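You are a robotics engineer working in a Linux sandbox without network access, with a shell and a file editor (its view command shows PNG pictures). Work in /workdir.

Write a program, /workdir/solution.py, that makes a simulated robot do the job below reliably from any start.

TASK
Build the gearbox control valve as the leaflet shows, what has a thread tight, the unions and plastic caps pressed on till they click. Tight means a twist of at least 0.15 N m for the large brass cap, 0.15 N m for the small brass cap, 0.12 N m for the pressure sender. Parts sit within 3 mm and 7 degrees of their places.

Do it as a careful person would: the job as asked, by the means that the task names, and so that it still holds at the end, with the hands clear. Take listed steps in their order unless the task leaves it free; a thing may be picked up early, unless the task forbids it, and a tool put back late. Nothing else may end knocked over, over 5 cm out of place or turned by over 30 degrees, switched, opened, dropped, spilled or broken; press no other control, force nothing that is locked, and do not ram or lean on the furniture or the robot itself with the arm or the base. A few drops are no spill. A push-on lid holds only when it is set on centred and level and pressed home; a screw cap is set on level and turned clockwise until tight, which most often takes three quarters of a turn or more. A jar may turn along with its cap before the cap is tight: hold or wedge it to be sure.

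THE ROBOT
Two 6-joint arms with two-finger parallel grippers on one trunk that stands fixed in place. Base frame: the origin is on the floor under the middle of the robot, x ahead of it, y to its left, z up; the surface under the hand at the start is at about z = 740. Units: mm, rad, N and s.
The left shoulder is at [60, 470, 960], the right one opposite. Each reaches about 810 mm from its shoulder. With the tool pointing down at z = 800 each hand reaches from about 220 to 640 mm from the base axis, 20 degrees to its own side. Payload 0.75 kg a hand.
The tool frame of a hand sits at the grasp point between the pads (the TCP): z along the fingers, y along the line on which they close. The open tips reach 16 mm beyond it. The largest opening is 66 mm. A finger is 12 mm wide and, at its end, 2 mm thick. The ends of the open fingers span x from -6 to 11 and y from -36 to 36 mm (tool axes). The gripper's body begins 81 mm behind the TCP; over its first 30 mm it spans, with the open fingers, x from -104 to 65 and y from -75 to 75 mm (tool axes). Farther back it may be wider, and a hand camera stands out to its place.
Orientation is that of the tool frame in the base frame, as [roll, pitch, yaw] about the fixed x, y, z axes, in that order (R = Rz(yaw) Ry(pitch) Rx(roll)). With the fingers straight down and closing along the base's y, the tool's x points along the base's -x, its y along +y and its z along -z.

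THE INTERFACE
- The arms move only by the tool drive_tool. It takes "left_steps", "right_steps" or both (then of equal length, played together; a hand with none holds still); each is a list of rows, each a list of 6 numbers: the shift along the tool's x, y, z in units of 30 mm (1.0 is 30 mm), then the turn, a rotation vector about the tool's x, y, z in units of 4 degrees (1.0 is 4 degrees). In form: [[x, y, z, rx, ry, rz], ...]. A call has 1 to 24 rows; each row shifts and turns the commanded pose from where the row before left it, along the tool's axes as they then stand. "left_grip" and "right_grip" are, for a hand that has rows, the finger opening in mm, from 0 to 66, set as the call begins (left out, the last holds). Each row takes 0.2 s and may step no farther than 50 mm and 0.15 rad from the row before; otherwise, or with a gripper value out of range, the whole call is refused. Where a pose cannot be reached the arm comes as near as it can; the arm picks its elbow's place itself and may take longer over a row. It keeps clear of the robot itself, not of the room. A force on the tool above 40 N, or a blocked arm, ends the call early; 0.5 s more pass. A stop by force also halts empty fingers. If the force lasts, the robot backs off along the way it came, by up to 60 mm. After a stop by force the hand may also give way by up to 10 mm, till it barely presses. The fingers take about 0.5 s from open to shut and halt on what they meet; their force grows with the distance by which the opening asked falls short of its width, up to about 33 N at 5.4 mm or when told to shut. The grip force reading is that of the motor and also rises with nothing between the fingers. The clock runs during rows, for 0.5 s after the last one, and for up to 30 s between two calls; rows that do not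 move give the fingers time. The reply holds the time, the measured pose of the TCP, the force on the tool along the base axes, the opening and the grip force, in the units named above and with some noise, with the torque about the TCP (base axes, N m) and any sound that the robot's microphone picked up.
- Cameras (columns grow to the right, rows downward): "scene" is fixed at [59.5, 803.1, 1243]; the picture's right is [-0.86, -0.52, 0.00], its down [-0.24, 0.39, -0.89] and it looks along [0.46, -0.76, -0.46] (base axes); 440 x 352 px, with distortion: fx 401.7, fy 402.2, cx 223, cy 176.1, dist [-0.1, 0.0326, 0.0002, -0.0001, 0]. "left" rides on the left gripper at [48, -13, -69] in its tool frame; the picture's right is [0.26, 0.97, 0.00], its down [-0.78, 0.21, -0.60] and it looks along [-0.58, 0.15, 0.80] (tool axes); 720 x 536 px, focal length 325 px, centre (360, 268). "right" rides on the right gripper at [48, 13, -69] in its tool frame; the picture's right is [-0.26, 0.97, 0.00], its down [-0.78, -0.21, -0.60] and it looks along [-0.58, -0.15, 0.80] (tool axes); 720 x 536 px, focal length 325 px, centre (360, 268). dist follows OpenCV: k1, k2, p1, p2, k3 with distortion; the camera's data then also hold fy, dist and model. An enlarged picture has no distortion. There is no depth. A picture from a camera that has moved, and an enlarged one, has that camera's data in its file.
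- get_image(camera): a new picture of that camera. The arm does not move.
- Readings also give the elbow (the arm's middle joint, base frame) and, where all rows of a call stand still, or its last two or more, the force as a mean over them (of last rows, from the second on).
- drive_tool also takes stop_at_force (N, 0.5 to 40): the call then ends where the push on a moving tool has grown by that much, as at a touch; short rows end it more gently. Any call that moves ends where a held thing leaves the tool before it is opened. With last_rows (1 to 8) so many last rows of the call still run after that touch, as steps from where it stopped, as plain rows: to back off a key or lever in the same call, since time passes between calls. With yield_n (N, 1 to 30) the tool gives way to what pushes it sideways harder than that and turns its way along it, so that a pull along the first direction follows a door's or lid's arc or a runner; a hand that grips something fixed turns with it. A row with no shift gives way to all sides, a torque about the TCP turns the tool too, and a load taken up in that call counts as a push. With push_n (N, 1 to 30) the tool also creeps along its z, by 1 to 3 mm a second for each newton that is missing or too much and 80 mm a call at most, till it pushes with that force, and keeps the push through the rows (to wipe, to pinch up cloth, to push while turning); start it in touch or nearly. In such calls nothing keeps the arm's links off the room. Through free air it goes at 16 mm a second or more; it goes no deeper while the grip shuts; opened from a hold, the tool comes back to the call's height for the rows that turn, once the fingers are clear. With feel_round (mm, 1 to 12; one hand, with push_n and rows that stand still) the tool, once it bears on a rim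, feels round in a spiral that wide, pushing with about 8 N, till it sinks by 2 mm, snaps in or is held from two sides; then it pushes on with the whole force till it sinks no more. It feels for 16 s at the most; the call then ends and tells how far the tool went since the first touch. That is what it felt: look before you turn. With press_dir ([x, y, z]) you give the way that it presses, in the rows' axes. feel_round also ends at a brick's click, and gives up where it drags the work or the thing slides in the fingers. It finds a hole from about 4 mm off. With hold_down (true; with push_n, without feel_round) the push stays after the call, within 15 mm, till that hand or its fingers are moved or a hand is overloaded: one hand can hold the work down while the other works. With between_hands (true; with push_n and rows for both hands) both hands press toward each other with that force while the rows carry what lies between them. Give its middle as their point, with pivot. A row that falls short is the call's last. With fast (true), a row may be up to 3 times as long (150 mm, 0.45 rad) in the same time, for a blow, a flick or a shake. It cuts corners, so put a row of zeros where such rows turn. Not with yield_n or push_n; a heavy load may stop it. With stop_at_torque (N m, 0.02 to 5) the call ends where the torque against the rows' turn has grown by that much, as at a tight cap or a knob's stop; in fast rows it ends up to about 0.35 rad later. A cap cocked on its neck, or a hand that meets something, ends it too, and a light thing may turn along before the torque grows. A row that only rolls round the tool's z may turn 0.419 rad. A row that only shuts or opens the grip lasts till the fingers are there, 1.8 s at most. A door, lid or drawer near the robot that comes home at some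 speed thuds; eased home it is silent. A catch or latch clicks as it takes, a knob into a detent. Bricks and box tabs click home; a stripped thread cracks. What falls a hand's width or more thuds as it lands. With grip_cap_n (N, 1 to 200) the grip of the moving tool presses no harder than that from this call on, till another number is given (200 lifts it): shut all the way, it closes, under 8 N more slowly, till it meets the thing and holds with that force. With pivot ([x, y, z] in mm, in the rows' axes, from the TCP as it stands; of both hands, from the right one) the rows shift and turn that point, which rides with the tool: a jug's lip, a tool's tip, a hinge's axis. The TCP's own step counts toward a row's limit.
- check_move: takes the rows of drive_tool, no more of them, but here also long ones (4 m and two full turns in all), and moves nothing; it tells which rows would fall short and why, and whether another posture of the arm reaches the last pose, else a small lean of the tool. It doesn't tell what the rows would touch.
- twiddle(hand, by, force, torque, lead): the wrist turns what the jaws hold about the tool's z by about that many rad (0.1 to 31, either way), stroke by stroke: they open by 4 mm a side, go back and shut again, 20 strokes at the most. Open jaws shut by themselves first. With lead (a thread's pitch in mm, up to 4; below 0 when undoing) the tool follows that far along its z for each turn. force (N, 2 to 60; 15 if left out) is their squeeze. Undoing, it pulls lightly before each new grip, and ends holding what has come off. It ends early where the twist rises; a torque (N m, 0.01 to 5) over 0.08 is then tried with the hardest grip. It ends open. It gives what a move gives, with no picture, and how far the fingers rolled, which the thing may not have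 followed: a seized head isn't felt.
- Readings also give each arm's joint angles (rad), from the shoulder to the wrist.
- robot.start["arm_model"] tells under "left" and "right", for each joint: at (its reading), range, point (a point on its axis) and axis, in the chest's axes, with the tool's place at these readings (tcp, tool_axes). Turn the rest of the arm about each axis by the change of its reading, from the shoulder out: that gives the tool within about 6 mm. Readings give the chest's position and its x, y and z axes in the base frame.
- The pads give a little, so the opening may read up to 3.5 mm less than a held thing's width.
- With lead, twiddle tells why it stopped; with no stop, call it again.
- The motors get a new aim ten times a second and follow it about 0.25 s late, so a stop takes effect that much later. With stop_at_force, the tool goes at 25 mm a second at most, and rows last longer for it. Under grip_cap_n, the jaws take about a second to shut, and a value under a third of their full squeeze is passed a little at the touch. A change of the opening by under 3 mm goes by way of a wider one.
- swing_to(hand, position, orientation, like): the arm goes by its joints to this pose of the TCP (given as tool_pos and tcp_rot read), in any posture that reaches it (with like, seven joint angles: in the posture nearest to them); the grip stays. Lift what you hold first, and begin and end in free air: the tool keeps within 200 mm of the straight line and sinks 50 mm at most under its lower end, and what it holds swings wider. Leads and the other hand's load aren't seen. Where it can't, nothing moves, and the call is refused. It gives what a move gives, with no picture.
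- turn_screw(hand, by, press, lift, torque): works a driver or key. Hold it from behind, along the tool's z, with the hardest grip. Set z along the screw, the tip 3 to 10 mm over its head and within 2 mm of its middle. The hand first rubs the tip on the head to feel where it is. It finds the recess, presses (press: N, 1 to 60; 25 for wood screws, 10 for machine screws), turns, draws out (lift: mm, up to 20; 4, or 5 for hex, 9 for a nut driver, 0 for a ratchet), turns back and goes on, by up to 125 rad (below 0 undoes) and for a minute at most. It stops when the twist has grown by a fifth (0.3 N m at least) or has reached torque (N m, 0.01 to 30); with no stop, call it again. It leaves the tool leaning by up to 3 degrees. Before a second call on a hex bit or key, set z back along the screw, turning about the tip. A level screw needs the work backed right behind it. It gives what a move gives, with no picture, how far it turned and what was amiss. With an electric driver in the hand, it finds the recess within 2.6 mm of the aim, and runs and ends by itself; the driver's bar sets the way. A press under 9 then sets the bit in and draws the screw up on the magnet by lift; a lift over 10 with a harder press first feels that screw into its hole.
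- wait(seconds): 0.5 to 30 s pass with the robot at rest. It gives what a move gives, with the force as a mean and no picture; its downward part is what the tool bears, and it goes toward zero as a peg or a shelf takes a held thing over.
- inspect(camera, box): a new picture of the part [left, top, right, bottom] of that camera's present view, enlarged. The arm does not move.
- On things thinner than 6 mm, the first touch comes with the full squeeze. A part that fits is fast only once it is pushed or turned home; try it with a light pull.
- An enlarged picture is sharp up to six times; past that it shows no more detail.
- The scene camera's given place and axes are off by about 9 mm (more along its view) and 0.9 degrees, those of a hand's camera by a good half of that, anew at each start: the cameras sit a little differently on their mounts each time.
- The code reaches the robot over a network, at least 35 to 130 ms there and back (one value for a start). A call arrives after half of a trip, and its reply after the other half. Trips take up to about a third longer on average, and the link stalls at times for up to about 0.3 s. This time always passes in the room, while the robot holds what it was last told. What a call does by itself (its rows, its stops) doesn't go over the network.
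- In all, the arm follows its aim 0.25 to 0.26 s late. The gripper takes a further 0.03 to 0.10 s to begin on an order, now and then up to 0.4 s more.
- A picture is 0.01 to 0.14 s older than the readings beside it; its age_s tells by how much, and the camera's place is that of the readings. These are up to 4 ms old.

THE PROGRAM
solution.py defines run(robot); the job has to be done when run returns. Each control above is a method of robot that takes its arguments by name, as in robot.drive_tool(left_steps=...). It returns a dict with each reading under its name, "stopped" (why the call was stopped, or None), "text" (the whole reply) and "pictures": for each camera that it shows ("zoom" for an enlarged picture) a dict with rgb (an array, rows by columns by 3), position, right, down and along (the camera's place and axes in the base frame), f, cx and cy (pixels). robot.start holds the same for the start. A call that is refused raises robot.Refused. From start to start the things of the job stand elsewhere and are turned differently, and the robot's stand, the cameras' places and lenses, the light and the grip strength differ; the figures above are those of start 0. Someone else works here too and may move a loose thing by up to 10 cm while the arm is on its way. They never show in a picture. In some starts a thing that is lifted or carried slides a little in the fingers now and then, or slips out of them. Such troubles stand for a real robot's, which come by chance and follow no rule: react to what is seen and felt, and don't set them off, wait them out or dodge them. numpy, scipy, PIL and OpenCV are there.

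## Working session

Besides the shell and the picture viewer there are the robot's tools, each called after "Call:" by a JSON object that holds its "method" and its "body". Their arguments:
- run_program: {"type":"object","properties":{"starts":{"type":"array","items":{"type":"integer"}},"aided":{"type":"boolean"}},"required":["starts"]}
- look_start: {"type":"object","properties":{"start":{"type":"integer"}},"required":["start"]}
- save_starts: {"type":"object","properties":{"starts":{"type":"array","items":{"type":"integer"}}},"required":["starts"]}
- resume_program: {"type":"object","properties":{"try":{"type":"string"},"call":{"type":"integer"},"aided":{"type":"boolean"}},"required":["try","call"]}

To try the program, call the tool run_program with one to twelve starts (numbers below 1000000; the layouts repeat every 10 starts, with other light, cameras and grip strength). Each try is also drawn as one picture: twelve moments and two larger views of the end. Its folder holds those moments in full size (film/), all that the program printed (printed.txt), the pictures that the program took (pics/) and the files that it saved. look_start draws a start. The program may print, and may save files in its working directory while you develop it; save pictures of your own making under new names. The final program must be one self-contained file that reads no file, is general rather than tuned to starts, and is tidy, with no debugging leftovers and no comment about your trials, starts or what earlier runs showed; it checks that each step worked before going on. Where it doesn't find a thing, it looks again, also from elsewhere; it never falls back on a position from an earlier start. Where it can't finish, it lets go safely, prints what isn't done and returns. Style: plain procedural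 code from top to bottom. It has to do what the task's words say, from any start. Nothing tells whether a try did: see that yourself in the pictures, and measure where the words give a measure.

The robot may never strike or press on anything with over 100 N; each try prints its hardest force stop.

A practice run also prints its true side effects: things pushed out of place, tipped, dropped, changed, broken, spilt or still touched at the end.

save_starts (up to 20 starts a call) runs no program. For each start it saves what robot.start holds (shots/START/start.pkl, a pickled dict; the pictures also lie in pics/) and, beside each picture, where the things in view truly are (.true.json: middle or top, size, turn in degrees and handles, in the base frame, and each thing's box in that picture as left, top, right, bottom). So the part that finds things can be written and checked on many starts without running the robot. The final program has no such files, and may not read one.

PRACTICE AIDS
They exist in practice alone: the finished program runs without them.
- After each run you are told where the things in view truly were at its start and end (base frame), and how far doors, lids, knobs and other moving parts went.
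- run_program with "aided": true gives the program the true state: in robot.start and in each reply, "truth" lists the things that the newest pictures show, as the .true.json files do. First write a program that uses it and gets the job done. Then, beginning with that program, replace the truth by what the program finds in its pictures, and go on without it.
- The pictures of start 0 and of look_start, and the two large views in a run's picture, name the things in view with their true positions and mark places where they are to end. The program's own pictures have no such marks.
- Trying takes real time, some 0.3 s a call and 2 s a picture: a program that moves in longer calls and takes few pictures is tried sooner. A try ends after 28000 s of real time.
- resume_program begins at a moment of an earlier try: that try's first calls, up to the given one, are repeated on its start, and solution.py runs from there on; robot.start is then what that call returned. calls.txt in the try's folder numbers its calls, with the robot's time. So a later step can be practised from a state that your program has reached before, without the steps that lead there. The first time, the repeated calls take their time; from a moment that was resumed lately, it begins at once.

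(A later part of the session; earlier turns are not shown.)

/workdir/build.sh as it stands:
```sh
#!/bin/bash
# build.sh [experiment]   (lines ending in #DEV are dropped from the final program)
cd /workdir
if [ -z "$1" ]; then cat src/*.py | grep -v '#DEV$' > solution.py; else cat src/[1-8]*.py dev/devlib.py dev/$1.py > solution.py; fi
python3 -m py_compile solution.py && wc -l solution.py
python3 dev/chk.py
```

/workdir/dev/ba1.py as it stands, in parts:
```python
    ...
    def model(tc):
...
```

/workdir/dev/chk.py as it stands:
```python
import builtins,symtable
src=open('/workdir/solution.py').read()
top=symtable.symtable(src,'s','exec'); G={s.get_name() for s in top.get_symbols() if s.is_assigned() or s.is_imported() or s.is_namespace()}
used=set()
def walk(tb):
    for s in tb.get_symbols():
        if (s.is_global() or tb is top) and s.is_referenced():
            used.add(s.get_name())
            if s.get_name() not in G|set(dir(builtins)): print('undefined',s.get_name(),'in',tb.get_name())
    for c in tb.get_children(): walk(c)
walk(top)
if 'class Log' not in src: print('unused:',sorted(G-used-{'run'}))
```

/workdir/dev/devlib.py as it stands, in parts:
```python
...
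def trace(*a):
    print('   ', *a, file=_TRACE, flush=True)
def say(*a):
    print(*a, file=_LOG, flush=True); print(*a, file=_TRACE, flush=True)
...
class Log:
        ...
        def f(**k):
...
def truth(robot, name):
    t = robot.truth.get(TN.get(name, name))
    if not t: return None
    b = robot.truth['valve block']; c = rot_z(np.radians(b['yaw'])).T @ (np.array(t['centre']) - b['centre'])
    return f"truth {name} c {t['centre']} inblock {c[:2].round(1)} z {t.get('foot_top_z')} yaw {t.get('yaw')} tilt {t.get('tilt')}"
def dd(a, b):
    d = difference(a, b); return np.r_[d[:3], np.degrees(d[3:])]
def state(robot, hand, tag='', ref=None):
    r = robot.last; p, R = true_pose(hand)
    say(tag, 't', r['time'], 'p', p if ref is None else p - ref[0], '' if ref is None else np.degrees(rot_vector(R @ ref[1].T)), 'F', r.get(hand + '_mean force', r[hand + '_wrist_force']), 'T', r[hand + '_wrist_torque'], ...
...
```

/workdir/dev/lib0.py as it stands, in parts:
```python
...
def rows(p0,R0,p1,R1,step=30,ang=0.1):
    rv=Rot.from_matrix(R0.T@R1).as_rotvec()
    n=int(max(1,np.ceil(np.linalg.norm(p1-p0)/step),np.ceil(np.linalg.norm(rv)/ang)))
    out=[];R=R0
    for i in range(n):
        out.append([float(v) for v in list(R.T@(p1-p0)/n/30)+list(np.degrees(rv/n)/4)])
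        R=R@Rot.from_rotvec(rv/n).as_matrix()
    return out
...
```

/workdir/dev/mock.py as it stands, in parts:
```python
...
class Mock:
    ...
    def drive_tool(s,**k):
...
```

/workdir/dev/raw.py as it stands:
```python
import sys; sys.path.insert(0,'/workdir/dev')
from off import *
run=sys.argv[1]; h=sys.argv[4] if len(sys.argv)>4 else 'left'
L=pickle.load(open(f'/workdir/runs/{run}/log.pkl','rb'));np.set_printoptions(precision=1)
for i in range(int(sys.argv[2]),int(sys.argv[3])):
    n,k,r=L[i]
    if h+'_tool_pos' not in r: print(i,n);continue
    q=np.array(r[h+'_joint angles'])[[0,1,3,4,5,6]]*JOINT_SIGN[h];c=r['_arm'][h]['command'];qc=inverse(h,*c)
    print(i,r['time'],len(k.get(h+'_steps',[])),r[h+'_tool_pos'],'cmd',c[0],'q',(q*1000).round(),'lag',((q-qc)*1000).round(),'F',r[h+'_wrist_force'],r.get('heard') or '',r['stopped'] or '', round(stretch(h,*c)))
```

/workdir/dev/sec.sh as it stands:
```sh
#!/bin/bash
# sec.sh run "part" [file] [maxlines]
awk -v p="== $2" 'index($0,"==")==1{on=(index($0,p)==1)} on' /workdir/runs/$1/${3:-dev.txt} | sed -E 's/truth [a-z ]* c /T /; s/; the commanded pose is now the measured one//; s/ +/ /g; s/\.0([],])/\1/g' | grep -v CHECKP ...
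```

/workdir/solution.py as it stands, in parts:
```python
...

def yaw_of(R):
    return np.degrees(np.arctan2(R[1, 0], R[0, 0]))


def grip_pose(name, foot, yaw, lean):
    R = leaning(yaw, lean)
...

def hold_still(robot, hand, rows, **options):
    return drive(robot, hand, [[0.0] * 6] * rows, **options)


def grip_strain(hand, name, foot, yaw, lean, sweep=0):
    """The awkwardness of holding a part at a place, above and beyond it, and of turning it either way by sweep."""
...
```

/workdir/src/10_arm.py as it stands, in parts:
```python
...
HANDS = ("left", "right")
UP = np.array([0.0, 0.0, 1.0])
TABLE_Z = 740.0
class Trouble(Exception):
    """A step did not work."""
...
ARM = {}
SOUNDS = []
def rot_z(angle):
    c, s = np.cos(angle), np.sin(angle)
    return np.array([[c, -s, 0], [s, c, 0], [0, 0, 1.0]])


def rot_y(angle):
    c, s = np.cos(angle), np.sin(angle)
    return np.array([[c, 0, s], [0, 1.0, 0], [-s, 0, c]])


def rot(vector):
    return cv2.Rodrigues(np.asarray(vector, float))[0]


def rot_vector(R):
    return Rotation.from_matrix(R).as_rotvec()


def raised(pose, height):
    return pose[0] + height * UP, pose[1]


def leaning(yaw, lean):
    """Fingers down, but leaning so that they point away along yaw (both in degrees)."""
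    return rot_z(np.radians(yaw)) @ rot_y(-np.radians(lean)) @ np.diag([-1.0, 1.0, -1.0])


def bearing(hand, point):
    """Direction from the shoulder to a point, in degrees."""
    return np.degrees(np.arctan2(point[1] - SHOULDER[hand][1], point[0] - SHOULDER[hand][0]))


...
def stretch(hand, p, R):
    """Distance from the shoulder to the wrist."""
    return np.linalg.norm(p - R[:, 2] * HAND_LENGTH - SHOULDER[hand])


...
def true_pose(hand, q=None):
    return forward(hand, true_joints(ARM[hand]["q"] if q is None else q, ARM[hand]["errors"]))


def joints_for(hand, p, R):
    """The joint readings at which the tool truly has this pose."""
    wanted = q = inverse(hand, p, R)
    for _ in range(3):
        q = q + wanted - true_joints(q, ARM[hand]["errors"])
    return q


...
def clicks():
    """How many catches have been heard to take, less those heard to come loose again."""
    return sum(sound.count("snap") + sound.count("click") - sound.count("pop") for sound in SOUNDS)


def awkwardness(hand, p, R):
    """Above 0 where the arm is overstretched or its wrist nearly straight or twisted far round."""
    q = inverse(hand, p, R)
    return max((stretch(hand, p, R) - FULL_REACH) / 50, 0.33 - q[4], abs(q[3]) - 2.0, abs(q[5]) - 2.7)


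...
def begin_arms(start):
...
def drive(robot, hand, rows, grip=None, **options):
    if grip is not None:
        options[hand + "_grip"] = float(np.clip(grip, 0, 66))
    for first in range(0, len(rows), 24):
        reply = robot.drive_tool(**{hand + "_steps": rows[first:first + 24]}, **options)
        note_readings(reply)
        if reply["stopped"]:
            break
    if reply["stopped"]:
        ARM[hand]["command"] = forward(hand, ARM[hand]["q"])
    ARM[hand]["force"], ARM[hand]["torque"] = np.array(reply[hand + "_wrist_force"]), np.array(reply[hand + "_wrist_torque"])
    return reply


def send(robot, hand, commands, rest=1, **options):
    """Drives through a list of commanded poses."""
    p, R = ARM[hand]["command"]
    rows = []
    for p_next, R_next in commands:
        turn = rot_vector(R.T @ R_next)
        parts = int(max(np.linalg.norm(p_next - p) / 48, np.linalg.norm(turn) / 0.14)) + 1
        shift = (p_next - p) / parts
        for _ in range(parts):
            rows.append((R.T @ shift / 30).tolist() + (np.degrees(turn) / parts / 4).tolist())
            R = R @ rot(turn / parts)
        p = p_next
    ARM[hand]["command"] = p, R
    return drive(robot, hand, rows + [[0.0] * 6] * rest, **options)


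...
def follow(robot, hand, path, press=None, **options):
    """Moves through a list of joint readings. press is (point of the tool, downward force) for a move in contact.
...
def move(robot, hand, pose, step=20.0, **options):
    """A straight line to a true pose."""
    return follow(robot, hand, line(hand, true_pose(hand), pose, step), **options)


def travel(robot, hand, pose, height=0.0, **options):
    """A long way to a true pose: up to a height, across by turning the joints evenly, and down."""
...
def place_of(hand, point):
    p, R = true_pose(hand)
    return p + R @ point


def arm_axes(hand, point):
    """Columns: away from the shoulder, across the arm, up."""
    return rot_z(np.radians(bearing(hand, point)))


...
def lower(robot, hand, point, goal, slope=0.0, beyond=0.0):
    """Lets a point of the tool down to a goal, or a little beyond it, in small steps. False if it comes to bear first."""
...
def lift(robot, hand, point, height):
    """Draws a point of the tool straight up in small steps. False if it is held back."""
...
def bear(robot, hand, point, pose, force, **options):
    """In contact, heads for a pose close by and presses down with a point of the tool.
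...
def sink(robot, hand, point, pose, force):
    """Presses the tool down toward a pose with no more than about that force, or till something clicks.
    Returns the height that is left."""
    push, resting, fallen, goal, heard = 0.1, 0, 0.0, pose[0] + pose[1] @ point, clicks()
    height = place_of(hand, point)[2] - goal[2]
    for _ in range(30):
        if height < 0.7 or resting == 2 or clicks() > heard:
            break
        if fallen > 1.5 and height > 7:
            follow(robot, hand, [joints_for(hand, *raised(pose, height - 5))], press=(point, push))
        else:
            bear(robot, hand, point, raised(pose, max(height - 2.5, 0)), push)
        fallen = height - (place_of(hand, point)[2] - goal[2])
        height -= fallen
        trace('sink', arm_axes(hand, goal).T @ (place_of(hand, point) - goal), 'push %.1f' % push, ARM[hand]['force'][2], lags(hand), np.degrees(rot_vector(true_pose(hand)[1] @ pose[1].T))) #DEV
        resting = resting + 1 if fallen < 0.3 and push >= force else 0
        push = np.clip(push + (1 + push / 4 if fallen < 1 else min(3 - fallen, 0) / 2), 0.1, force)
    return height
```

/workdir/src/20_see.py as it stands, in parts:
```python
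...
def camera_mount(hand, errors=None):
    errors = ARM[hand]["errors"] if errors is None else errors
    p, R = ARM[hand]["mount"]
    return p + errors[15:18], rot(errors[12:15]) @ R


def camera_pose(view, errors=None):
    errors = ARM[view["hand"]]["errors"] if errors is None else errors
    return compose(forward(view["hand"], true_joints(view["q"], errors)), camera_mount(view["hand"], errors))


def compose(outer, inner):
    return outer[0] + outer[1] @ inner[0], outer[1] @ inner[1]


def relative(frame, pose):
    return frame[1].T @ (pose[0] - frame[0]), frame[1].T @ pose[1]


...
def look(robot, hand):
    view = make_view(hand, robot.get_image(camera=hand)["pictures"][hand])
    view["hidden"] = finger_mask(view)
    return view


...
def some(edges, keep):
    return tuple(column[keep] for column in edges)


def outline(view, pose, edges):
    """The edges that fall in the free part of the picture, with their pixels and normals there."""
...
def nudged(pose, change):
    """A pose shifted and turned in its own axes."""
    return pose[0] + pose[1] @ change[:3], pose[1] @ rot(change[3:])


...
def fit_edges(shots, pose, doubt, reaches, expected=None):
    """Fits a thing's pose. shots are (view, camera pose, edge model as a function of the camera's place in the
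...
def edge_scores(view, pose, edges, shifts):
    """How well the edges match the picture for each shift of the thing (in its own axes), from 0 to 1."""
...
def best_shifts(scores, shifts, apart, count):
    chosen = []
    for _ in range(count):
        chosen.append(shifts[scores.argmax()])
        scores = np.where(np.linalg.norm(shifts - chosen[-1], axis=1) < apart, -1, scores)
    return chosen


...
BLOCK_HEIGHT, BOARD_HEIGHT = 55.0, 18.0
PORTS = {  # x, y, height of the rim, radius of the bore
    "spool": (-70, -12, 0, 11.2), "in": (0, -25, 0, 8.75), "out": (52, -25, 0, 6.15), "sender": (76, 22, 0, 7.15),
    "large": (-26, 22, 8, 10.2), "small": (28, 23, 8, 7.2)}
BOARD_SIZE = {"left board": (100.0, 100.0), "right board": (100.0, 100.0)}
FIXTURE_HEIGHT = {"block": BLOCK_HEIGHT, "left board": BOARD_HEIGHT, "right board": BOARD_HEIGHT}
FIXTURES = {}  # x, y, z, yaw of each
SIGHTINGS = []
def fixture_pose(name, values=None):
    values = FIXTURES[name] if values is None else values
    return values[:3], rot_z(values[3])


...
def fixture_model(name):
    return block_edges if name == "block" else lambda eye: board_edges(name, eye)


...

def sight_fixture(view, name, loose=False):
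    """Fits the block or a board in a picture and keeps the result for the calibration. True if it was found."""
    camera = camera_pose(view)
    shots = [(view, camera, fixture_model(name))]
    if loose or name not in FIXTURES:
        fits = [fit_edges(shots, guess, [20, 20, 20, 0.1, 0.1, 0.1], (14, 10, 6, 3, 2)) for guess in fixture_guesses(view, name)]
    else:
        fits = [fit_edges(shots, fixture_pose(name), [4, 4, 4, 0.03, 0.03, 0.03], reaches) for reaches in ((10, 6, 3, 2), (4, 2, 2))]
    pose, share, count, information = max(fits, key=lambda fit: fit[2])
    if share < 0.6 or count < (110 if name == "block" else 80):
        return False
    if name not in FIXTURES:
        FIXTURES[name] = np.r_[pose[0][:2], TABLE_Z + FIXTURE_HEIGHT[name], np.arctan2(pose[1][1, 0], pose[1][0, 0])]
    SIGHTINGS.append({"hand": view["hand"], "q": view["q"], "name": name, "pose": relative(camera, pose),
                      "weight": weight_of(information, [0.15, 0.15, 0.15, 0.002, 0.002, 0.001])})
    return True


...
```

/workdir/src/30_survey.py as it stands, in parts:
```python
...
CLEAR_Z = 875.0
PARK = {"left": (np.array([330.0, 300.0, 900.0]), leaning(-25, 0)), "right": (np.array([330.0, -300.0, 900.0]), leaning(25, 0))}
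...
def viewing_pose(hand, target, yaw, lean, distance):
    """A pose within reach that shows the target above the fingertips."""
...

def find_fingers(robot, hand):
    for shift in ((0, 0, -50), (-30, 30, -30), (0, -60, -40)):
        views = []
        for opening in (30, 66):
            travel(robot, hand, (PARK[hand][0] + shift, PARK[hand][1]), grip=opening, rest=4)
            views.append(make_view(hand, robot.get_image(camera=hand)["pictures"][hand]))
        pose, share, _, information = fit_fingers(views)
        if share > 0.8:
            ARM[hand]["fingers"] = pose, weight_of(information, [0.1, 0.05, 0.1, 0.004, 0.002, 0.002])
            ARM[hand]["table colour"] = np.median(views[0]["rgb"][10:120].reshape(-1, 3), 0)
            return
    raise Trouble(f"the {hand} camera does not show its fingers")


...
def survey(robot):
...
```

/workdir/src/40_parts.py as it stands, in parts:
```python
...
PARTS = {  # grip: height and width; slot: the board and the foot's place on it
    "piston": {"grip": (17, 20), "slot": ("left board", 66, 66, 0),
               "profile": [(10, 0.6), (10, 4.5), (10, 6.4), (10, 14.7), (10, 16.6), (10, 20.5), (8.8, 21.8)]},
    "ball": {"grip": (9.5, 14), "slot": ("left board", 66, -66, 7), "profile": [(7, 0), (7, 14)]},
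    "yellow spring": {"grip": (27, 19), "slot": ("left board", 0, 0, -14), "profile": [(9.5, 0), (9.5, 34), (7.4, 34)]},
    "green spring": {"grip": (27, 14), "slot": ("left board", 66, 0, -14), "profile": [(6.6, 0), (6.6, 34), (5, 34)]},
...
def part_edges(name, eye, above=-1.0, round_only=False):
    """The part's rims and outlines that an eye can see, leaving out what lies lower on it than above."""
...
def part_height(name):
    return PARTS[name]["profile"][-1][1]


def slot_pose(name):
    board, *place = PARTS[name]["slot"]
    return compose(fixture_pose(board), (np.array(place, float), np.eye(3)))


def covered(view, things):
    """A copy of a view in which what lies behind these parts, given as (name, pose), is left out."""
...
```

```bash
cd /workdir; for x in "23:yellow dust cap:1024" "23:blue dust cap:1138" "27:blue dust cap:1045"; do IFS=: read s p c <<< "$x"; echo "-- $x"; dev/sec.sh 022_start$s "$p" trace.txt 400 | grep -v MOVED | grep -B7 -A3 "call $c drive" | cut -c1-120; done; dev/sec.sh 022_start25 "blue dust cap" trace.txt 400 | grep -B3 -A1 "snap, pop" | head -5| cut -c1-120; python3 dev/raw.py 022_start25 965 970 | cut -c1-200;  python3 dev/raw.py 022_start20 936 940 | cut -c1-200; python3 dev/raw.py 022_start23 1021 1025 | cut -c1-200
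```

```text
-- 23:yellow dust cap:1024
 sink [-1.05 -0.14 0.88] push 2.4 2.5 [ 0. -15. -0. -1. -1. 3.] [-0.38 -0.35 -0.13]
 sink [-1.01 -0.2 0.19] push 4.0 2.5 [ 0. -16. -4. -1. -1. 3.] [-0.42 -0.39 -0.14]
 sunk [-1.01 -0.2 -3.81] way 11 [-0.39 0.42]
 sink [-0.01 0. 7.1 ] push 0.1 1.0 [ 0. -11. -0. -1. 2. 3.] [-0.42 -0.38 -0.14]
 sink [-0.02 0. 7.01] push 1.1 2.1 [ 0. -14. -2. -1. 2. 3.] [-0.42 -0.38 -0.14]
 sink [-0.03 -0.06 6.44] push 2.4 1.8 [ 0. -16. -2. -1. -1. 3.] [-0.42 -0.38 -0.14]
 sink [-1.41 0.19 4.35] push 4.0 3.1 [ 1. -20. 2. -1. -5. 3.] [-0.32 -0.29 -0.12]
 call 1024 drive_tool ['heard: pop']
 sink [-3.16 0.1 2.76] push 4.0 3.2 [ 1. -20. 0. -1. 5. 3.] [-0.13 -0.08 -0.13]
 sink [-2.82 0.09 1.26] push 4.0 3.3 [ 1. -18. -5. -1. 9. 2.] [-0.17 -0.12 -0.05]
 sink [-3.01 0.09 -0.21] push 4.0 2.8 [ 1. -15. -6. -1. 10. 2.] [-0.09 -0.04 -0.05]
-- 23:blue dust cap:1138
 sink [-0.31 -0.17 0.56] push 4.0 1.2 [ 1. -16. -5. -5. -1. 3.] [ 0.14 0.47 -0.03]
 sunk [-0.31 -0.17 -3.44] way 11 [ 0.47 -0.14]
 sink [0.19 0.01 7.44] push 0.1 0.8 [ 2. -10. 0. -5. 2. 3.] [ 0.1 0.43 -0.03]
 sink [0.17 0.14 7.28] push 1.1 1.9 [ 2. -12. -2. -5. 2. 3.] [ 0.11 0.44 -0.02]
 sink [0.1 0.13 7.22] push 2.4 2.3 [ 2. -14. -5. -5. 3. 4.] [ 0.16 0.49 -0.02]
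 sink [-0.1 0.31 6.58] push 4.0 2.1 [ 2. -18. -6. -5. 0. 4.] [ 0.21 0.54 -0. ]
 sink [-0.47 0.24 5.21] push 4.0 2.5 [ 2. -18. -2. -5. -2. 4.] [ 0.25 0.58 -0.01]
 call 1138 drive_tool ['heard: pop']
 sink [-1.38 0.08 1.92] push 4.0 1.3 [ 2. -13. -5. -5. 3. 4.] [ 0.49 0.82 -0.03]
 sink [-1.78 0.07 0.59] push 3.9 2.0 [ 2. -15. -5. -5. 7. 4.] [ 0.59 0.92 -0.03]
 sunk [ -2.09 -0.11 -10.41] way 11 [ 0.91 -0.59]
-- 27:blue dust cap:1045
 lower [-0.38 0.22 0.34] -1.5 -0.1 [ 3. 34. 3. -2. -1. 6.]
 lower [-0.65 0.17 -0.13] -1.5 0.9 [ 3. 34. -1. -3. 1. 7.]
 sink [0.18 0.06 3.68] push 0.1 2.6 [ -0. -10. 2. 1. -1. 3.] [ 0.05 -0.12 -0.15]
 sink [-0.46 -0.04 1.38] push 1.1 2.0 [ 1. -12. 7. -2. -10. 3.] [-0.07 -0.02 -0.11]
 sink [-0.36 -0.02 1.21] push 1.1 2.0 [ 1. -10. -2. -4. 0. 4.] [-0.16 0.03 -0.06]
 sink [-0.6 0.15 -1.06] push 2.4 1.8 [ 1. -13. 4. -2. -12. 3.] [-0.17 -0.09 -0.06]
 sunk [-0.6 0.15 -5.06] way 11 [-0.09 0.17]
 call 1045 drive_tool ['heard: pop']
 sink [-0.72 0.22 4.72] push 0.1 1.4 [ 1. -9. 2. -1. 3. 2.] [-0.02 -0.01 -0.06]
 sink [-0.39 0.24 4.53] push 0.1 1.7 [ 1. -10. 2. -1. 2. 3.] [-0.1 -0.12 -0.08]
 sink [-0.26 0.11 2.33] push 1.1 2.2 [ 0. -11. 4. -1. -8. 2.] [-0.22 -0.23 -0.08]
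 sink [1.51 0.09 8.17] push 2.4 3.6 [ 0. -12. -8. -0. -0. 0.] [0.15 0.17 0.01]
 sink [1.55 0.03 8.08] push 4.0 6.9 [ 0. -18. -6. -0. -6. 0.] [0.14 0.16 0.01]
 sink [1.48 0.09 7.9 ] push 6.0 8.3 [ 0. -21. -11. -0. -4. 0.] [0.21 0.23 0.01]
 call 969 drive_tool ['heard: snap, pop']
 sink [1.43 0.39 6.94] push 8.5 11.0 [ 1. -25. -14. -1. -6. 0.] [0.27 0.33 0.04]
965 1485.2 2 [487.4, 47.6, 840.4] cmd [485.3  49.6 832.7] q [-787.  923.  834.   23. 1229.   44.] lag [ -0. -12.  -2.  -0.  -5.   0.] F [-1.9, 2.3, 4.5]   575
966 1486.2 2 [487.3, 47.8, 840.3] cmd [484.7  50.3 830.4] q [-787.  927.  829.   23. 1234.   44.] lag [ -0. -11.  -8.  -0.  -1.   0.] F [-7.8, 8.0, 3.6]   575
967 1487.3 2 [487.3, 47.7, 840.2] cmd [483.9  51.1 827.4] q [-787.  927.  829.   23. 1234.   44.] lag [ -0. -17.  -6.  -0.  -6.   0.] F [-0.1, 1.0, 6.9]   575
968 1488.3 2 [487.3, 47.8, 840.0] cmd [482.8  52.2 823.8] q [-787.  929.  826.   23. 1237.   44.] lag [ -0. -20. -11.  -0.  -4.   0.] F [-1.5, 1.2, 8.3]   575
969 1489.5 2 [487.5, 48.0, 839.0] cmd [481.5  53.5 819.2] q [-785.  932.  824.   23. 1239.   44.] lag [  2. -24. -14.  -0.  -6.   0.] F [2.5, -1.3, 11.0] snap, pop  575
936 1381.8 1 [456.9, 71.5, 841.9] cmd [454.6  72.8 836.4] q [-780.  771. 1117.  -23. 1126.  -30.] lag [ 2. -6. -7. -1.  2.  3.] F [1.0, -1.9, 2.2]   542
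937 1382.6 1 [457.1, 71.2, 841.6] cmd [454.4  72.9 834.2] q [-780.  771. 1119.  -23. 1122.  -30.] lag [ 2. -8. -8. -1.  4.  3.] F [1.9, -1.4, 7.0]   541
938 1383.4 1 [457.1, 71.3, 840.3] cmd [454.2  73.  832. ] q [-780.  771. 1122.  -23. 1115.  -30.] lag [  2. -11.  -9.  -1.   3.   3.] F [4.3, -2.9, 12.6] snap  541
939 1384.1 1 [457.4, 70.9, 840.2] cmd [454.   73.1 830.5] q [-780.  771. 1124.  -23. 1112.  -30.] lag [  2. -12. -10.  -1.   4.   3.] F [3.0, -2.2, 14.7] pop  540
1021 1462.7 2 [460.5, 97.8, 841.4] cmd [459.1  99.1 833.6] q [-759.  698. 1257.   33. 1037.    9.] lag [  0. -14.  -1.  -1.   2.   4.] F [2.8, -1.8, 2.1]   522
1022 1463.7 2 [460.4, 97.8, 840.9] cmd [458.3  99.8 831.6] q [-759.  700. 1258.   33. 1035.    9.] lag [  0. -15.  -2.  -1.  -0.   4.] F [2.2, -2.4, 1.8]   522
1023 1464.7 2 [459.6, 98.9, 838.8] cmd [457.3 100.8 828.5] q [-759.  700. 1265.   33. 1030.    9.] lag [  0. -19.   2.  -1.  -5.   4.] F [6.1, -5.0, 3.1]   522
1024 1465.7 2 [458.4, 99.9, 837.2] cmd [457.1 100.8 826.4] q [-759.  700. 1271.   33. 1030.    9.] lag [  0. -19.   1.  -1.   6.   4.] F [1.2, 0.0, 3.2] pop  521
```

```bash
cd /workdir && python3 - <<'E'
s=open('src/10_arm.py').read()
s=s.replace('''        reply = robot.drive_tool(**{hand + "_steps": rows[first:first + 24]}, **options)
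''','''        try:
            reply = robot.drive_tool(**{hand + "_steps": rows[first:first + 24]}, **options)
        except robot.Refused as refusal:
            raise Trouble(f"a move was refused: {refusal}")
''')
s=s.replace('''push = np.clip(push + (1 + push / 4 if fallen < 1 else''','''push = np.clip(push + (min(1 + push / 4, 1.6) if fallen < 1 else''')
s=s.replace('''if height < 0.7 or resting == 2 or clicks() > heard:''','''if height < 0.7 or resting == 2 or len(SOUNDS) > heard and clicks() >= clicked:''')
s=s.replace('''    push, resting, fallen, goal, heard = 0.1, 0, 0.0, pose[0] + pose[1] @ point, clicks()
''','''    push, resting, fallen, goal, heard, clicked = 0.1, 0, 0.0, pose[0] + pose[1] @ point, len(SOUNDS), clicks()
''')
open('src/10_arm.py','w').write(s)

s=open('src/20_see.py').read()
s=s.replace('''BOARD_SIZE = {"left board": (100.0, 100.0), "right board": (100.0, 100.0)}
''','''HALF_SIZE = {"left board": (100.0, 100.0), "right board": (100.0, 100.0), "block": (95.0, 45.0)}
''').replace('BOARD_SIZE','HALF_SIZE')
s=s.replace('''def sight_fixture(view, name, loose=False):
    """Fits the block or a board in a picture and keeps the result for the calibration. True if it was found."""
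    camera = camera_pose(view)
    shots = [(view, camera, fixture_model(name))]
    if loose or name not in FIXTURES:
''','''def fit_fixture(view, name, loose):
    """The pose of a board or the empty block in a picture, and how exact that is. None if it isn't found."""
    shots = [(view, camera_pose(view), fixture_model(name))]
    if loose:
''').replace('''    if share < 0.6 or count < (110 if name == "block" else 80):
        return False
    if name not in FIXTURES:
        FIXTURES[name] = np.r_[pose[0][:2], TABLE_Z + FIXTURE_HEIGHT[name], np.arctan2(pose[1][1, 0], pose[1][0, 0])]
    SIGHTINGS.append({"hand": view["hand"], "q": view["q"], "name": name, "pose": relative(camera, pose),
''','''    return (pose, information) if share >= 0.6 and count >= (110 if name == "block" else 80) else None


def note_fixture(name, pose):
    FIXTURES[name] = np.r_[pose[0][:2], TABLE_Z + FIXTURE_HEIGHT[name], np.radians(yaw_of(pose[1]))]


def sight_fixture(view, name, loose=False):
    """Fits the block or a board in a picture and keeps the result for the calibration. True if it was found."""
    found = fit_fixture(view, name, loose)
    if found is None:
        return False
    pose, information = found
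    if name not in FIXTURES:
        note_fixture(name, pose)
    SIGHTINGS.append({"hand": view["hand"], "q": view["q"], "name": name, "pose": relative(camera_pose(view), pose),
''')
open('src/20_see.py','w').write(s)
s=open('src/10_arm.py').read()
s=s.replace('''def raised(pose, height):''','''def yaw_of(R):
    return np.degrees(np.arctan2(R[1, 0], R[0, 0]))


def raised(pose, height):''')
s=s.replace('''def send(robot''','''def hold_still(robot, hand, rows, **options):
    return drive(robot, hand, [[0.0] * 6] * rows, **options)


def send(robot''')
open('src/10_arm.py','w').write(s)

s=open('src/30_survey.py').read()
s=s.replace('''def find_fingers(robot, hand):''','''def park(robot, hand):
    if np.linalg.norm(true_pose(hand)[0] - PARK[hand][0]) > 25:
        travel(robot, hand, PARK[hand], CLEAR_Z)


def make_room_for(robot, hand):
    park(robot, "right" if hand == "left" else "left")


def find_fingers(robot, hand):''')
open('src/30_survey.py','w').write(s)
E
cat > src/45_where.py <<'E'


# ---------------------------------------------------------------- where the parts are and where they go
# Heights are those of a part's foot above the block's top: where it meets its port, and where it ends.

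MOUNTS = {  # port, meets, ends, how; in the leaflet's order
    "piston": ("large", 8, -36, "drop"), "ball": ("small", 10, -28, "drop"),
    "yellow spring": ("large", 8, -14, "drop"), "green spring": ("small", 8, -14, "drop"),
    "large brass cap": ("large", 10, 0, "screw"), "small brass cap": ("small", 10, 0, "screw"),
    "pressure sender": ("sender", 0, -8, "screw"), "strainer": ("in", 0, -40, "drop"),
    "inlet union": ("in", 0, -10, "click"), "outlet union": ("out", 0, -10, "click"),
    "yellow dust cap": ("in", 24, 9, "click"), "blue dust cap": ("out", 24, 9, "click"),
    "spool": ("spool", 0, -32, "set"), "lever": ("spool", 29, 5, "set"), "black cap": ("spool", 29, 17, "click")}
MOUNTED = []
PLACES = {}  # pose and floor height of the loose parts that are not in their slots
LOST = {}  # for a part that has to be looked for, the point near which it is expected
SEARCH_VIEWS = ((-18, 12, 240), (18, 22, 210))  # yaw off the arm's bearing, lean, distance of the camera


def mount_pose(name, height=None, block=None):
    port, _, end, _ = MOUNTS[name]
    place = np.array([*PORTS[port][:2], end if height is None else height], float)
    return compose(fixture_pose("block") if block is None else block, (place, np.eye(3)))


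def rim_height(name):
    return PORTS[MOUNTS[name][0]][2]


def stands_out(name):
    return MOUNTS[name][2] + part_height(name) > 10


def whereabouts(name):
    return PLACES.get(name, (slot_pose(name), TABLE_Z + BOARD_HEIGHT))


def other_parts(name):
    """Name and pose of all other parts that can be seen or be in the way."""
    return [(other, mount_pose(other) if other in MOUNTED else whereabouts(other)[0])
            for other in PARTS if other != name and (other not in MOUNTED or stands_out(other))]


def floor_heights(points, margin=0.0):
    heights = np.full(len(points), TABLE_Z)
    for name, half in HALF_SIZE.items():
        p, R = fixture_pose(name)
        heights[(np.abs((points - p) @ R)[:, :2] < np.add(half, margin)).all(1)] = TABLE_Z + FIXTURE_HEIGHT[name]
    return heights


def lies(pose):
    return pose[1][2, 2] < 0.7


def hidden_below(pose, floor):
    """How much of a part's length is sunk into the floor, less a little."""
    return -1.0 if lies(pose) else floor - pose[0][2] - 0.5


def mounted_edges(name, eye):
    """The round edges of a mounted part in the block's frame."""
    foot = mount_pose(name, block=(0.7 * UP, np.eye(3)))[0]  # the edges of the block itself are chamfered by that much
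    points, tangents, polarity = part_edges(name, eye - foot, rim_height(name) + 0.5 - foot[2], round_only=True)
    return points + foot, tangents, polarity


def block_shots(view, hiding):
    """Shots of the block and of each part that sits firmly on it, with what is nearer to the camera left out."""
    camera, shots = camera_pose(view), []
    view = covered(view, hiding)
    standing = [name for name in MOUNTED if stands_out(name)]
    for name in sorted(standing, key=lambda name: np.linalg.norm(mount_pose(name, MOUNTS[name][2] + 12)[0] - camera[0])):
        if MOUNTS[name][3] != "drop":
            shots.append((view, camera, lambda eye, name=name: mounted_edges(name, eye)))
        view = covered(view, [(name, mount_pose(name))])
    return shots + [(view, camera, block_edges)]


def find_block(view, hiding, reach=16, turn=6):
    """The block's pose as this picture shows it, within a reach and a turn in degrees of where it was.
    hiding lists (name, pose) of parts in the way that aren't mounted yet."""
    camera, block, shots = camera_pose(view), fixture_pose("block"), block_shots(view, hiding)
    fits = [fit_edges(shots, block, [1, 1, 1, 0.005, 0.005, 0.01], (5, 3, 2))]
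    if fits[0][1] < 0.7:
        step = 0.5 + reach / 55
        shifts = np.mgrid[-reach:reach:step, -reach:reach:step, 0:1].reshape(3, -1).T
        for angle in np.radians(np.arange(-turn, turn + 1, 2)):
            pose = nudged(block, np.array([0, 0, 0, 0, 0, angle]))
            seen = [(free, outline(free, relative(camera, pose), model(relative(pose, camera)[0]))[0]) for free, _, model in shots]
            scores = sum(len(edges[0]) * edge_scores(free, relative(camera, pose), some(edges, slice(None, None, 2)), shifts)
                         for free, edges in seen if len(edges[0]))
            guess = nudged(pose, np.r_[shifts[np.argmax(scores)], 0, 0, 0])
            fits.append(fit_edges(shots, guess, [2, 2, 1, 0.005, 0.005, 0.03], (7, 5, 3, 2)))
    pose, share, count, _ = max(fits, key=lambda fit: fit[2])
    say('  block seen', dd(block, pose), round(share, 2), count, len(fits)) #DEV
    if share < 0.5 or count < 30:
        LOST["block"] = block[0]
        raise Trouble("the block is not where it was")
    LOST.pop("block", None)
    note_fixture("block", pose)
    return pose


def search_block(robot):
    make_room_for(robot, "left")
    for yaw, lean, distance in SEARCH_VIEWS * 2:
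        travel(robot, "left", viewing_pose("left", FIXTURES["block"][:3], yaw, lean, distance + 40), CLEAR_Z, grip=66, rest=2)
        try:
            return find_block(look(robot, "left"), [], 110, 30)
        except Trouble:
            continue
    raise Trouble("the block is not found")


def part_shots(views, name, above):
    return [(view, camera_pose(view), lambda eye: part_edges(name, eye, above)) for view in views]


def fit_resting(views, name, pose, floor, reaches, height_doubt=0.5):
    """Fits a part that stands or lies on a floor, from a guess of its pose."""
    upright_axis = np.abs(pose[1][2]) > 0.7
    doubt = np.r_[np.where(upright_axis, height_doubt, 2), np.where(upright_axis, 0.1, 0.06 if lies(pose) else 0.004)]
    return fit_edges(part_shots(views, name, hidden_below(pose, floor)), pose, doubt, reaches)


def shift_scores(view, name, pose, above, shifts):
    """How well a part matches a picture for each shift from a pose, in the base's axes."""
    camera = camera_pose(view)
    return edge_scores(view, relative(camera, pose), part_edges(name, relative(pose, camera)[0], above), shifts @ pose[1])


def locate(view, name, pose, floor):
    """Finds a part within some millimetres of a pose. Returns its pose and how well it matches."""
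    shifts = np.mgrid[-12:12.1:0.6, -12:12.1:0.6, 0:1].reshape(3, -1).T
    scores = shift_scores(view, name, pose, hidden_below(pose, floor), shifts)
    fits = [fit_resting([view], name, (pose[0] + shift, pose[1]), floor, (3, 2, 2)) for shift in best_shifts(scores, shifts, 1.5, 3)]
    return max(fits, key=lambda fit: fit[2])[:2]


def resting_poses(name):
    """The ways in which a part can stand or lie on a floor, about the origin."""
    turns = [rot_z(angle) for angle in np.radians(np.arange(0, 360, 15))]
    poses = [(np.zeros(3), R) for R in turns[:24 if name == "lever" else 4 if "hexagon" in PARTS[name] else 1]]
    if name not in ("ball", "lever"):
        on_side = np.array([[0, 0, 1.0], [1, 0, 0], [0, 1, 0]])
        poses += [(girth(name) * UP - R[:, 0] * part_height(name) / 2, R @ on_side) for R in turns]
    return poses


def likely_poses(view, name, centre, count):
    """The poses on the table, a board or the block within 125 mm of a point that match a picture best, with their floors."""
    shifts = np.mgrid[-24:25:1.5, -24:25:1.5, 0:1].reshape(3, -1).T
    guesses = []
    for tile in centre * [1, 1, 0] + np.mgrid[-100:101:50, -100:101:50, 0:1].reshape(3, -1).T:
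        floors = floor_heights(tile + shifts)
        for floor in np.unique(floors):
            for p, R in resting_poses(name):
                scores = shift_scores(view, name, (tile + floor * UP + p, R), -1.0, shifts[floors == floor])
                guesses.append((scores.max(), (tile + floor * UP + p + shifts[floors == floor][scores.argmax()], R), floor))
    return [guess[1:] for guess in sorted(guesses, key=lambda guess: -guess[0])[:count]]


def spot_part(views, name, centre):
    """The pose and floor of a part that two pictures agree on: in its slot, at its port or loose. None if there is none."""
    views = [covered(view, other_parts(name)) for view in views]
    port, rim = mount_pose(name), FIXTURES["block"][2] + rim_height(name)
    heights = np.outer(np.arange(max(0, rim + 8 - port[0][2] - part_height(name)), 60, 0.5), UP)
    at_port = raised(port, heights[shift_scores(views[0], name, port, part_height(name) - 8, heights).argmax(), 2])
    guesses = [(slot_pose(name), TABLE_Z + BOARD_HEIGHT), (at_port, max(rim, at_port[0][2]))]
    guesses += [guess for view in views for guess in likely_poses(view, name, centre, 25)]
    fits = [fit_resting(views, name, pose, floor, (5, 3, 2), 1.5)[:3] + (floor,) for pose, floor in guesses]
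    pose, share, count, floor = max(fits, key=lambda fit: fit[1]**2 * np.sqrt(fit[2]))
    say('  search', [(f[0][0].round().tolist(), lies(f[0]), round(f[1], 2), f[2]) for f in sorted(fits, key=lambda fit: -fit[1]**2 * np.sqrt(fit[2]))[:4]]) #DEV
    return (pose, floor) if share > 0.55 and count > 40 else None


def search(robot, name):
    """Looks for a part that has been moved or has fallen: first where it is expected, then all over the table."""
    near = LOST[name]
    centres = [near, slot_pose(name)[0]] + sorted((np.array([x, y, TABLE_Z]) for x in (350.0, 540.0) for y in range(-290, 471, 190)),
                                                  key=lambda centre: np.linalg.norm(centre - near))
    for centre in centres:
        hand, views = "left" if centre[1] > -20 else "right", []
        make_room_for(robot, hand)
        for yaw, lean, distance in SEARCH_VIEWS:
            travel(robot, hand, viewing_pose(hand, np.r_[centre[:2], TABLE_Z + 20], yaw, lean, distance), CLEAR_Z, grip=66, rest=2)
            views.append(look(robot, hand))
        board = fit_fixture(views[0], hand + " board", False) or fit_fixture(views[0], hand + " board", True)
        if board is not None and np.linalg.norm(board[0][0] - FIXTURES[hand + " board"][:3]) < 120:
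            note_fixture(hand + " board", board[0])
        found = spot_part(views, name, centre)
        if found is not None:
            PLACES[name] = found
            del LOST[name]
            return
    raise Trouble(f"the {name} is not found")
E
cat > src/50_handle.py <<'E'


# ---------------------------------------------------------------- handling

PAD = np.array([2.5, 0.0, 11.0])
TIP_CORNERS = np.array([[8.55, 0.0, 16.0], [-1.6, 0.0, 16.0]])
FINGER_EDGES = (((8.14, 1.9, 16), (21, 30, -48)), ((8.55, 0, 16), (20, 4, -40)), ((-1.6, 0, 16), (-30, 8, -64)))
FINGER_POINTS = np.vstack([np.linspace(tip, root, 9) for tip, root in FINGER_EDGES])
BODY_POINTS = np.array([(x, y, -81) for x in range(-104, 66, 13) for y in range(-72, 73, 12) if abs(x) < 30 or abs(y) < 40])
MOST_LEAN = 40
TABLE_SPOTS = [np.array([330.0, y, TABLE_Z]) for y in range(-40, -221, -30)]
SPARE_SPOTS = [np.array([320.0, y, TABLE_Z]) for y in range(-220, 181, 50)]


def by_flats(name):
    return name.endswith("brass cap")


def grip_pose(name, pose, R):
    """The tool's pose, turned as R, with the pads on a part."""
    return pose[0] + PARTS[name]["grip"][0] * pose[1][:, 2] - R @ PAD, R


def carrying_height(name):
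    return max(CLEAR_Z, 850 + PARTS[name]["grip"][0])


def hand_points(name, tool):
    """Points on the gripper's body and on the fingers, opened for a part."""
    finger = FINGER_POINTS + [0, PARTS[name]["grip"][1] / 2 + 7, 0]
    return np.vstack([finger, finger * [1, -1, 1], BODY_POINTS]) @ tool[1].T + tool[0]


def crowding(name, tool):
    """Above 0 where the hand would run into the table, a board, the block or another part."""
    points = hand_points(name, tool)
    heights = floor_heights(points, 3)
    for other, (foot, _) in other_parts(name):
        near = np.linalg.norm((points - foot)[:, :2], axis=1) < girth(other) + 4
        heights[near] = np.maximum(heights[near], foot[2] + part_height(other) + 2)
    return max((heights - points[:, 2]).max(), 0) / 20


def grip_strain(hand, name, foot, yaw, lean, sweep=0):
    """The awkwardness of holding a part at a place, above and beyond it, and of turning it either way by sweep."""
    beyond = arm_axes(hand, foot) @ [8, 0, 25]
    poses = [grip_pose(name, (foot + shift, np.eye(3)), leaning(yaw + turn, lean)) for shift, turn in ((beyond, 0), (0, -sweep), (0, 0), (0, sweep))]
    return max([0] + [awkwardness(hand, *pose) for pose in poses])


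def flat_yaws(pose, near):
    """The three yaws nearest to a given one in which the fingers lie on the flats of a hexagon."""
    first = (yaw_of(pose[1]) - near + 30) % 60 - 30
    return near + np.array(sorted(first + np.array([-60, 0, 60]), key=abs))


def grip_yaws(hand, name, pose):
    """The yaws in which the fingers can close on an upright part, the easiest first."""
    if name == "lever":
        return yaw_of(pose[1]) + 90 + np.array([0, -10, 10, -20, 20, -30, 30])
    if by_flats(name):
        return flat_yaws(pose, bearing(hand, pose[0]))
    return bearing(hand, pose[0]) + np.array([0, -10, 10, -20, 20, -30, 30, -45, 45, -60, 60, -80, 80])


def plan_grip(hand, name, source, target, sweep=0):
    """How a hand can take a part and bring it to a target pose: the strain, the least lean, the yaws at both ends."""
    plans = []
    for lean in range(8, MOST_LEAN + 1, 2):
        takings = [(grip_strain(hand, name, source[0], yaw, lean) + crowding(name, grip_pose(name, source, leaning(yaw, lean))), yaw)
                   for yaw in grip_yaws(hand, name, source)]
        if name == "lever":
            turn = yaw_of(source[1].T @ target[1])
            plans += [(strain + grip_strain(hand, name, target[0], yaw + turn, lean), lean, yaw, yaw + turn) for strain, yaw in takings]
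        else:
            yaws = bearing(hand, target[0]) + np.array([0, -10, 10, -20, 20, -30, 30])
            settings = [(grip_strain(hand, name, target[0], yaw, lean, sweep), yaw) for yaw in yaws]
            taking, setting = (min(choices, key=lambda choice: choice[0]) for choices in (takings, settings))
            plans.append((taking[0] + setting[0], lean, taking[1], setting[1]))
        if min(plan[0] for plan in plans) == 0:
            break
    return min(plans, key=lambda plan: plan[:2])


def holds(hand, name, over_corners=False):
    width = PARTS[name]["grip"][1]
    return width - 4.5 < ARM[hand]["width"] < width * (1.16 if over_corners else 1) + 1.8


def find_in_hand(view, name):
    """Finds the part between the fingers, also if it has slid or tipped there. Returns its pose in the tool's frame."""
    hand = view["hand"]
    held, camera = ARM[hand]["held"], camera_mount(hand)
    tilt = 1e-4 if name == "ball" else 0.01
    shots = [(view, camera, lambda eye: part_edges(name, eye))]
    best = fit_edges(shots, held, [1, 1, 1, tilt, tilt, 0.05], (5, 3, 2))
    slides = np.mgrid[-8:8.1:0.8, 0:1, -6:14.1:0.8].reshape(3, -1).T
    guesses = []
    for tip in np.radians([0] if name == "ball" else np.arange(-24, 25, 4)):
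        pose = PAD + rot_y(tip) @ (held[0] - PAD), rot_y(tip) @ held[1]
        scores = edge_scores(view, relative(camera, pose), part_edges(name, relative(pose, camera)[0]), slides @ pose[1])
        guesses.append((scores.max(), (pose[0] + slides[scores.argmax()], pose[1])))
    fits = [fit_edges(shots, pose, [1, 1, 1, 3 * tilt, 3 * tilt, 0.05], (5, 3, 2)) for _, pose in sorted(guesses, key=lambda guess: -guess[0])[:3]]
    slid = max(fits, key=lambda fit: fit[2])
    say('  in hand', dd(held, best[0]), round(best[1], 2), best[2], 'slid', dd(held, slid[0]), round(slid[1], 2), slid[2]) #DEV
    if slid[2] > 1.15 * best[2] + 5:
        best = slid
    if not holds(hand, name) or best[1] < 0.25:
        raise Trouble(f"the {name} is not seen between the fingers")
    ARM[hand]["held"] = best[0]
    return best[0]


def clear_of_floor(name, tool, floor):
    return raised(tool, max(floor + 1.5 - hand_points(name, tool)[:, 2].min(), 0))


def take(robot, hand, name, pose, floor, R, height=None):
    """Grips a part that rests about at a pose, sunk into a floor of that height or on it, and draws it clear, or up by a height."""
    make_room_for(robot, hand)
    width = PARTS[name]["grip"][1]
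    travel(robot, hand, raised(grip_pose(name, pose, R), 35), CLEAR_Z, grip=width + (14 if lies(pose) and not by_flats(name) else 18), rest=2)
    LOST[name] = pose[0]
    far = look(robot, hand)
    seen, share = locate(far, name, pose, floor)
    say('  seen', dd(pose, seen), round(share, 2), truth(robot, name)) #DEV
    if share < 0.4:
        raise Trouble(f"the {name} is not where it was")
    if by_flats(name) or name == "lever" or lies(pose):
        R = rot_z(rot_vector(seen[1] @ pose[1].T)[2]) @ R
    grip = clear_of_floor(name, grip_pose(name, seen, R), floor)
    move(robot, hand, raised(grip, 18), step=9)
    move(robot, hand, raised(grip, 8), step=5)
    first = seen #DEV
    seen, share = fit_resting([far, look(robot, hand)], name, seen, floor, (5, 3, 2), 1.5)[:2]
    say('  seen twice', dd(first, seen), round(share, 2)) #DEV
    grip = clear_of_floor(name, grip_pose(name, seen, R), floor)
    lower(robot, hand, PAD, grip[0] + R @ PAD, beyond=-0.8)
    hold_still(robot, hand, 4, grip=0)
    state(robot, hand, '  shut', grip) #DEV
    if not holds(hand, name, by_flats(name) and lies(pose)):
        raise Trouble(f"the fingers did not close well on the {name}")
    p, R = relative(true_pose(hand), seen)
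    pinched = (p + PARTS[name]["grip"][0] * R[:, 2]) * [1, 0, 1]
    R = rot(np.cross(R[:, 2], R[:, 2] * [1, 0, 1])) @ R
    ARM[hand]["held"] = pinched - PARTS[name]["grip"][0] * R[:, 2], R
    if not lift(robot, hand, ARM[hand]["held"][0], hidden_below(pose, floor) + 4 if height is None else height):
        let_go(robot, hand, name)
        raise Trouble(f"the {name} does not come up")
    del LOST[name]


def holding_pose(held, foot, yaw):
    """The tool's pose that brings the held part upright with its foot at a place."""
    axis = held[1][:, 2]
    R = leaning(yaw, np.degrees(np.arctan2(-axis[0], -axis[2])))
    R = rot(np.cross(R @ axis, UP)) @ R
    return foot - R @ held[0], R


def let_go(robot, hand, name):
    bear(robot, hand, ARM[hand]["held"][0], true_pose(hand), 0)
    hold_still(robot, hand, 3, grip=max(ARM[hand]["width"], PARTS[name]["grip"][1]) + 12)
    ARM[hand]["held"] = None


def set_down(robot, hand, name, foot, yaw, check=True):
    """Sets the held part on the table, if wanted after a look at how it sits in the fingers."""
    travel(robot, hand, holding_pose(ARM[hand]["held"], foot + 22 * UP, yaw), carrying_height(name), rest=2)
    held = find_in_hand(look(robot, hand), name) if check else ARM[hand]["held"]
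    say('  carried', truth(robot, name)) #DEV
    move(robot, hand, holding_pose(held, foot + 8 * UP, yaw), step=7)
    lower(robot, hand, held[0], foot - 8 * UP)
    p, R = compose(true_pose(hand), held)
    say('  stood', p - foot, ARM[hand]['force']) #DEV
    PLACES[name] = (np.r_[p[:2], TABLE_Z], rot_z(np.radians(yaw_of(R)))), TABLE_Z
    let_go(robot, hand, name)
    move(robot, hand, raised(true_pose(hand), 24), step=6)


def tool_strain(hand, name, tool):
    return max(awkwardness(hand, *tool), awkwardness(hand, *raised(tool, 35)), 0) + crowding(name, tool)


def free_spots(hand, name):
    """All ways to set the held part on the table as (strain, foot, yaw), the easiest first."""
    ways = [(tool_strain(hand, name, holding_pose(ARM[hand]["held"], foot, bearing(hand, foot) + turn))
             + abs(turn) / 2000 + abs(foot[1] + 50) / 10000, foot, bearing(hand, foot) + turn)
            for foot in SPARE_SPOTS for turn in range(-150, 151, 15)]
    return sorted(ways, key=lambda way: way[0])


def lying_grips(name, pose, floor, slanted):
    """All ways to grip a lying part across its axis as (strain, hand, tool's turn), the easiest first.
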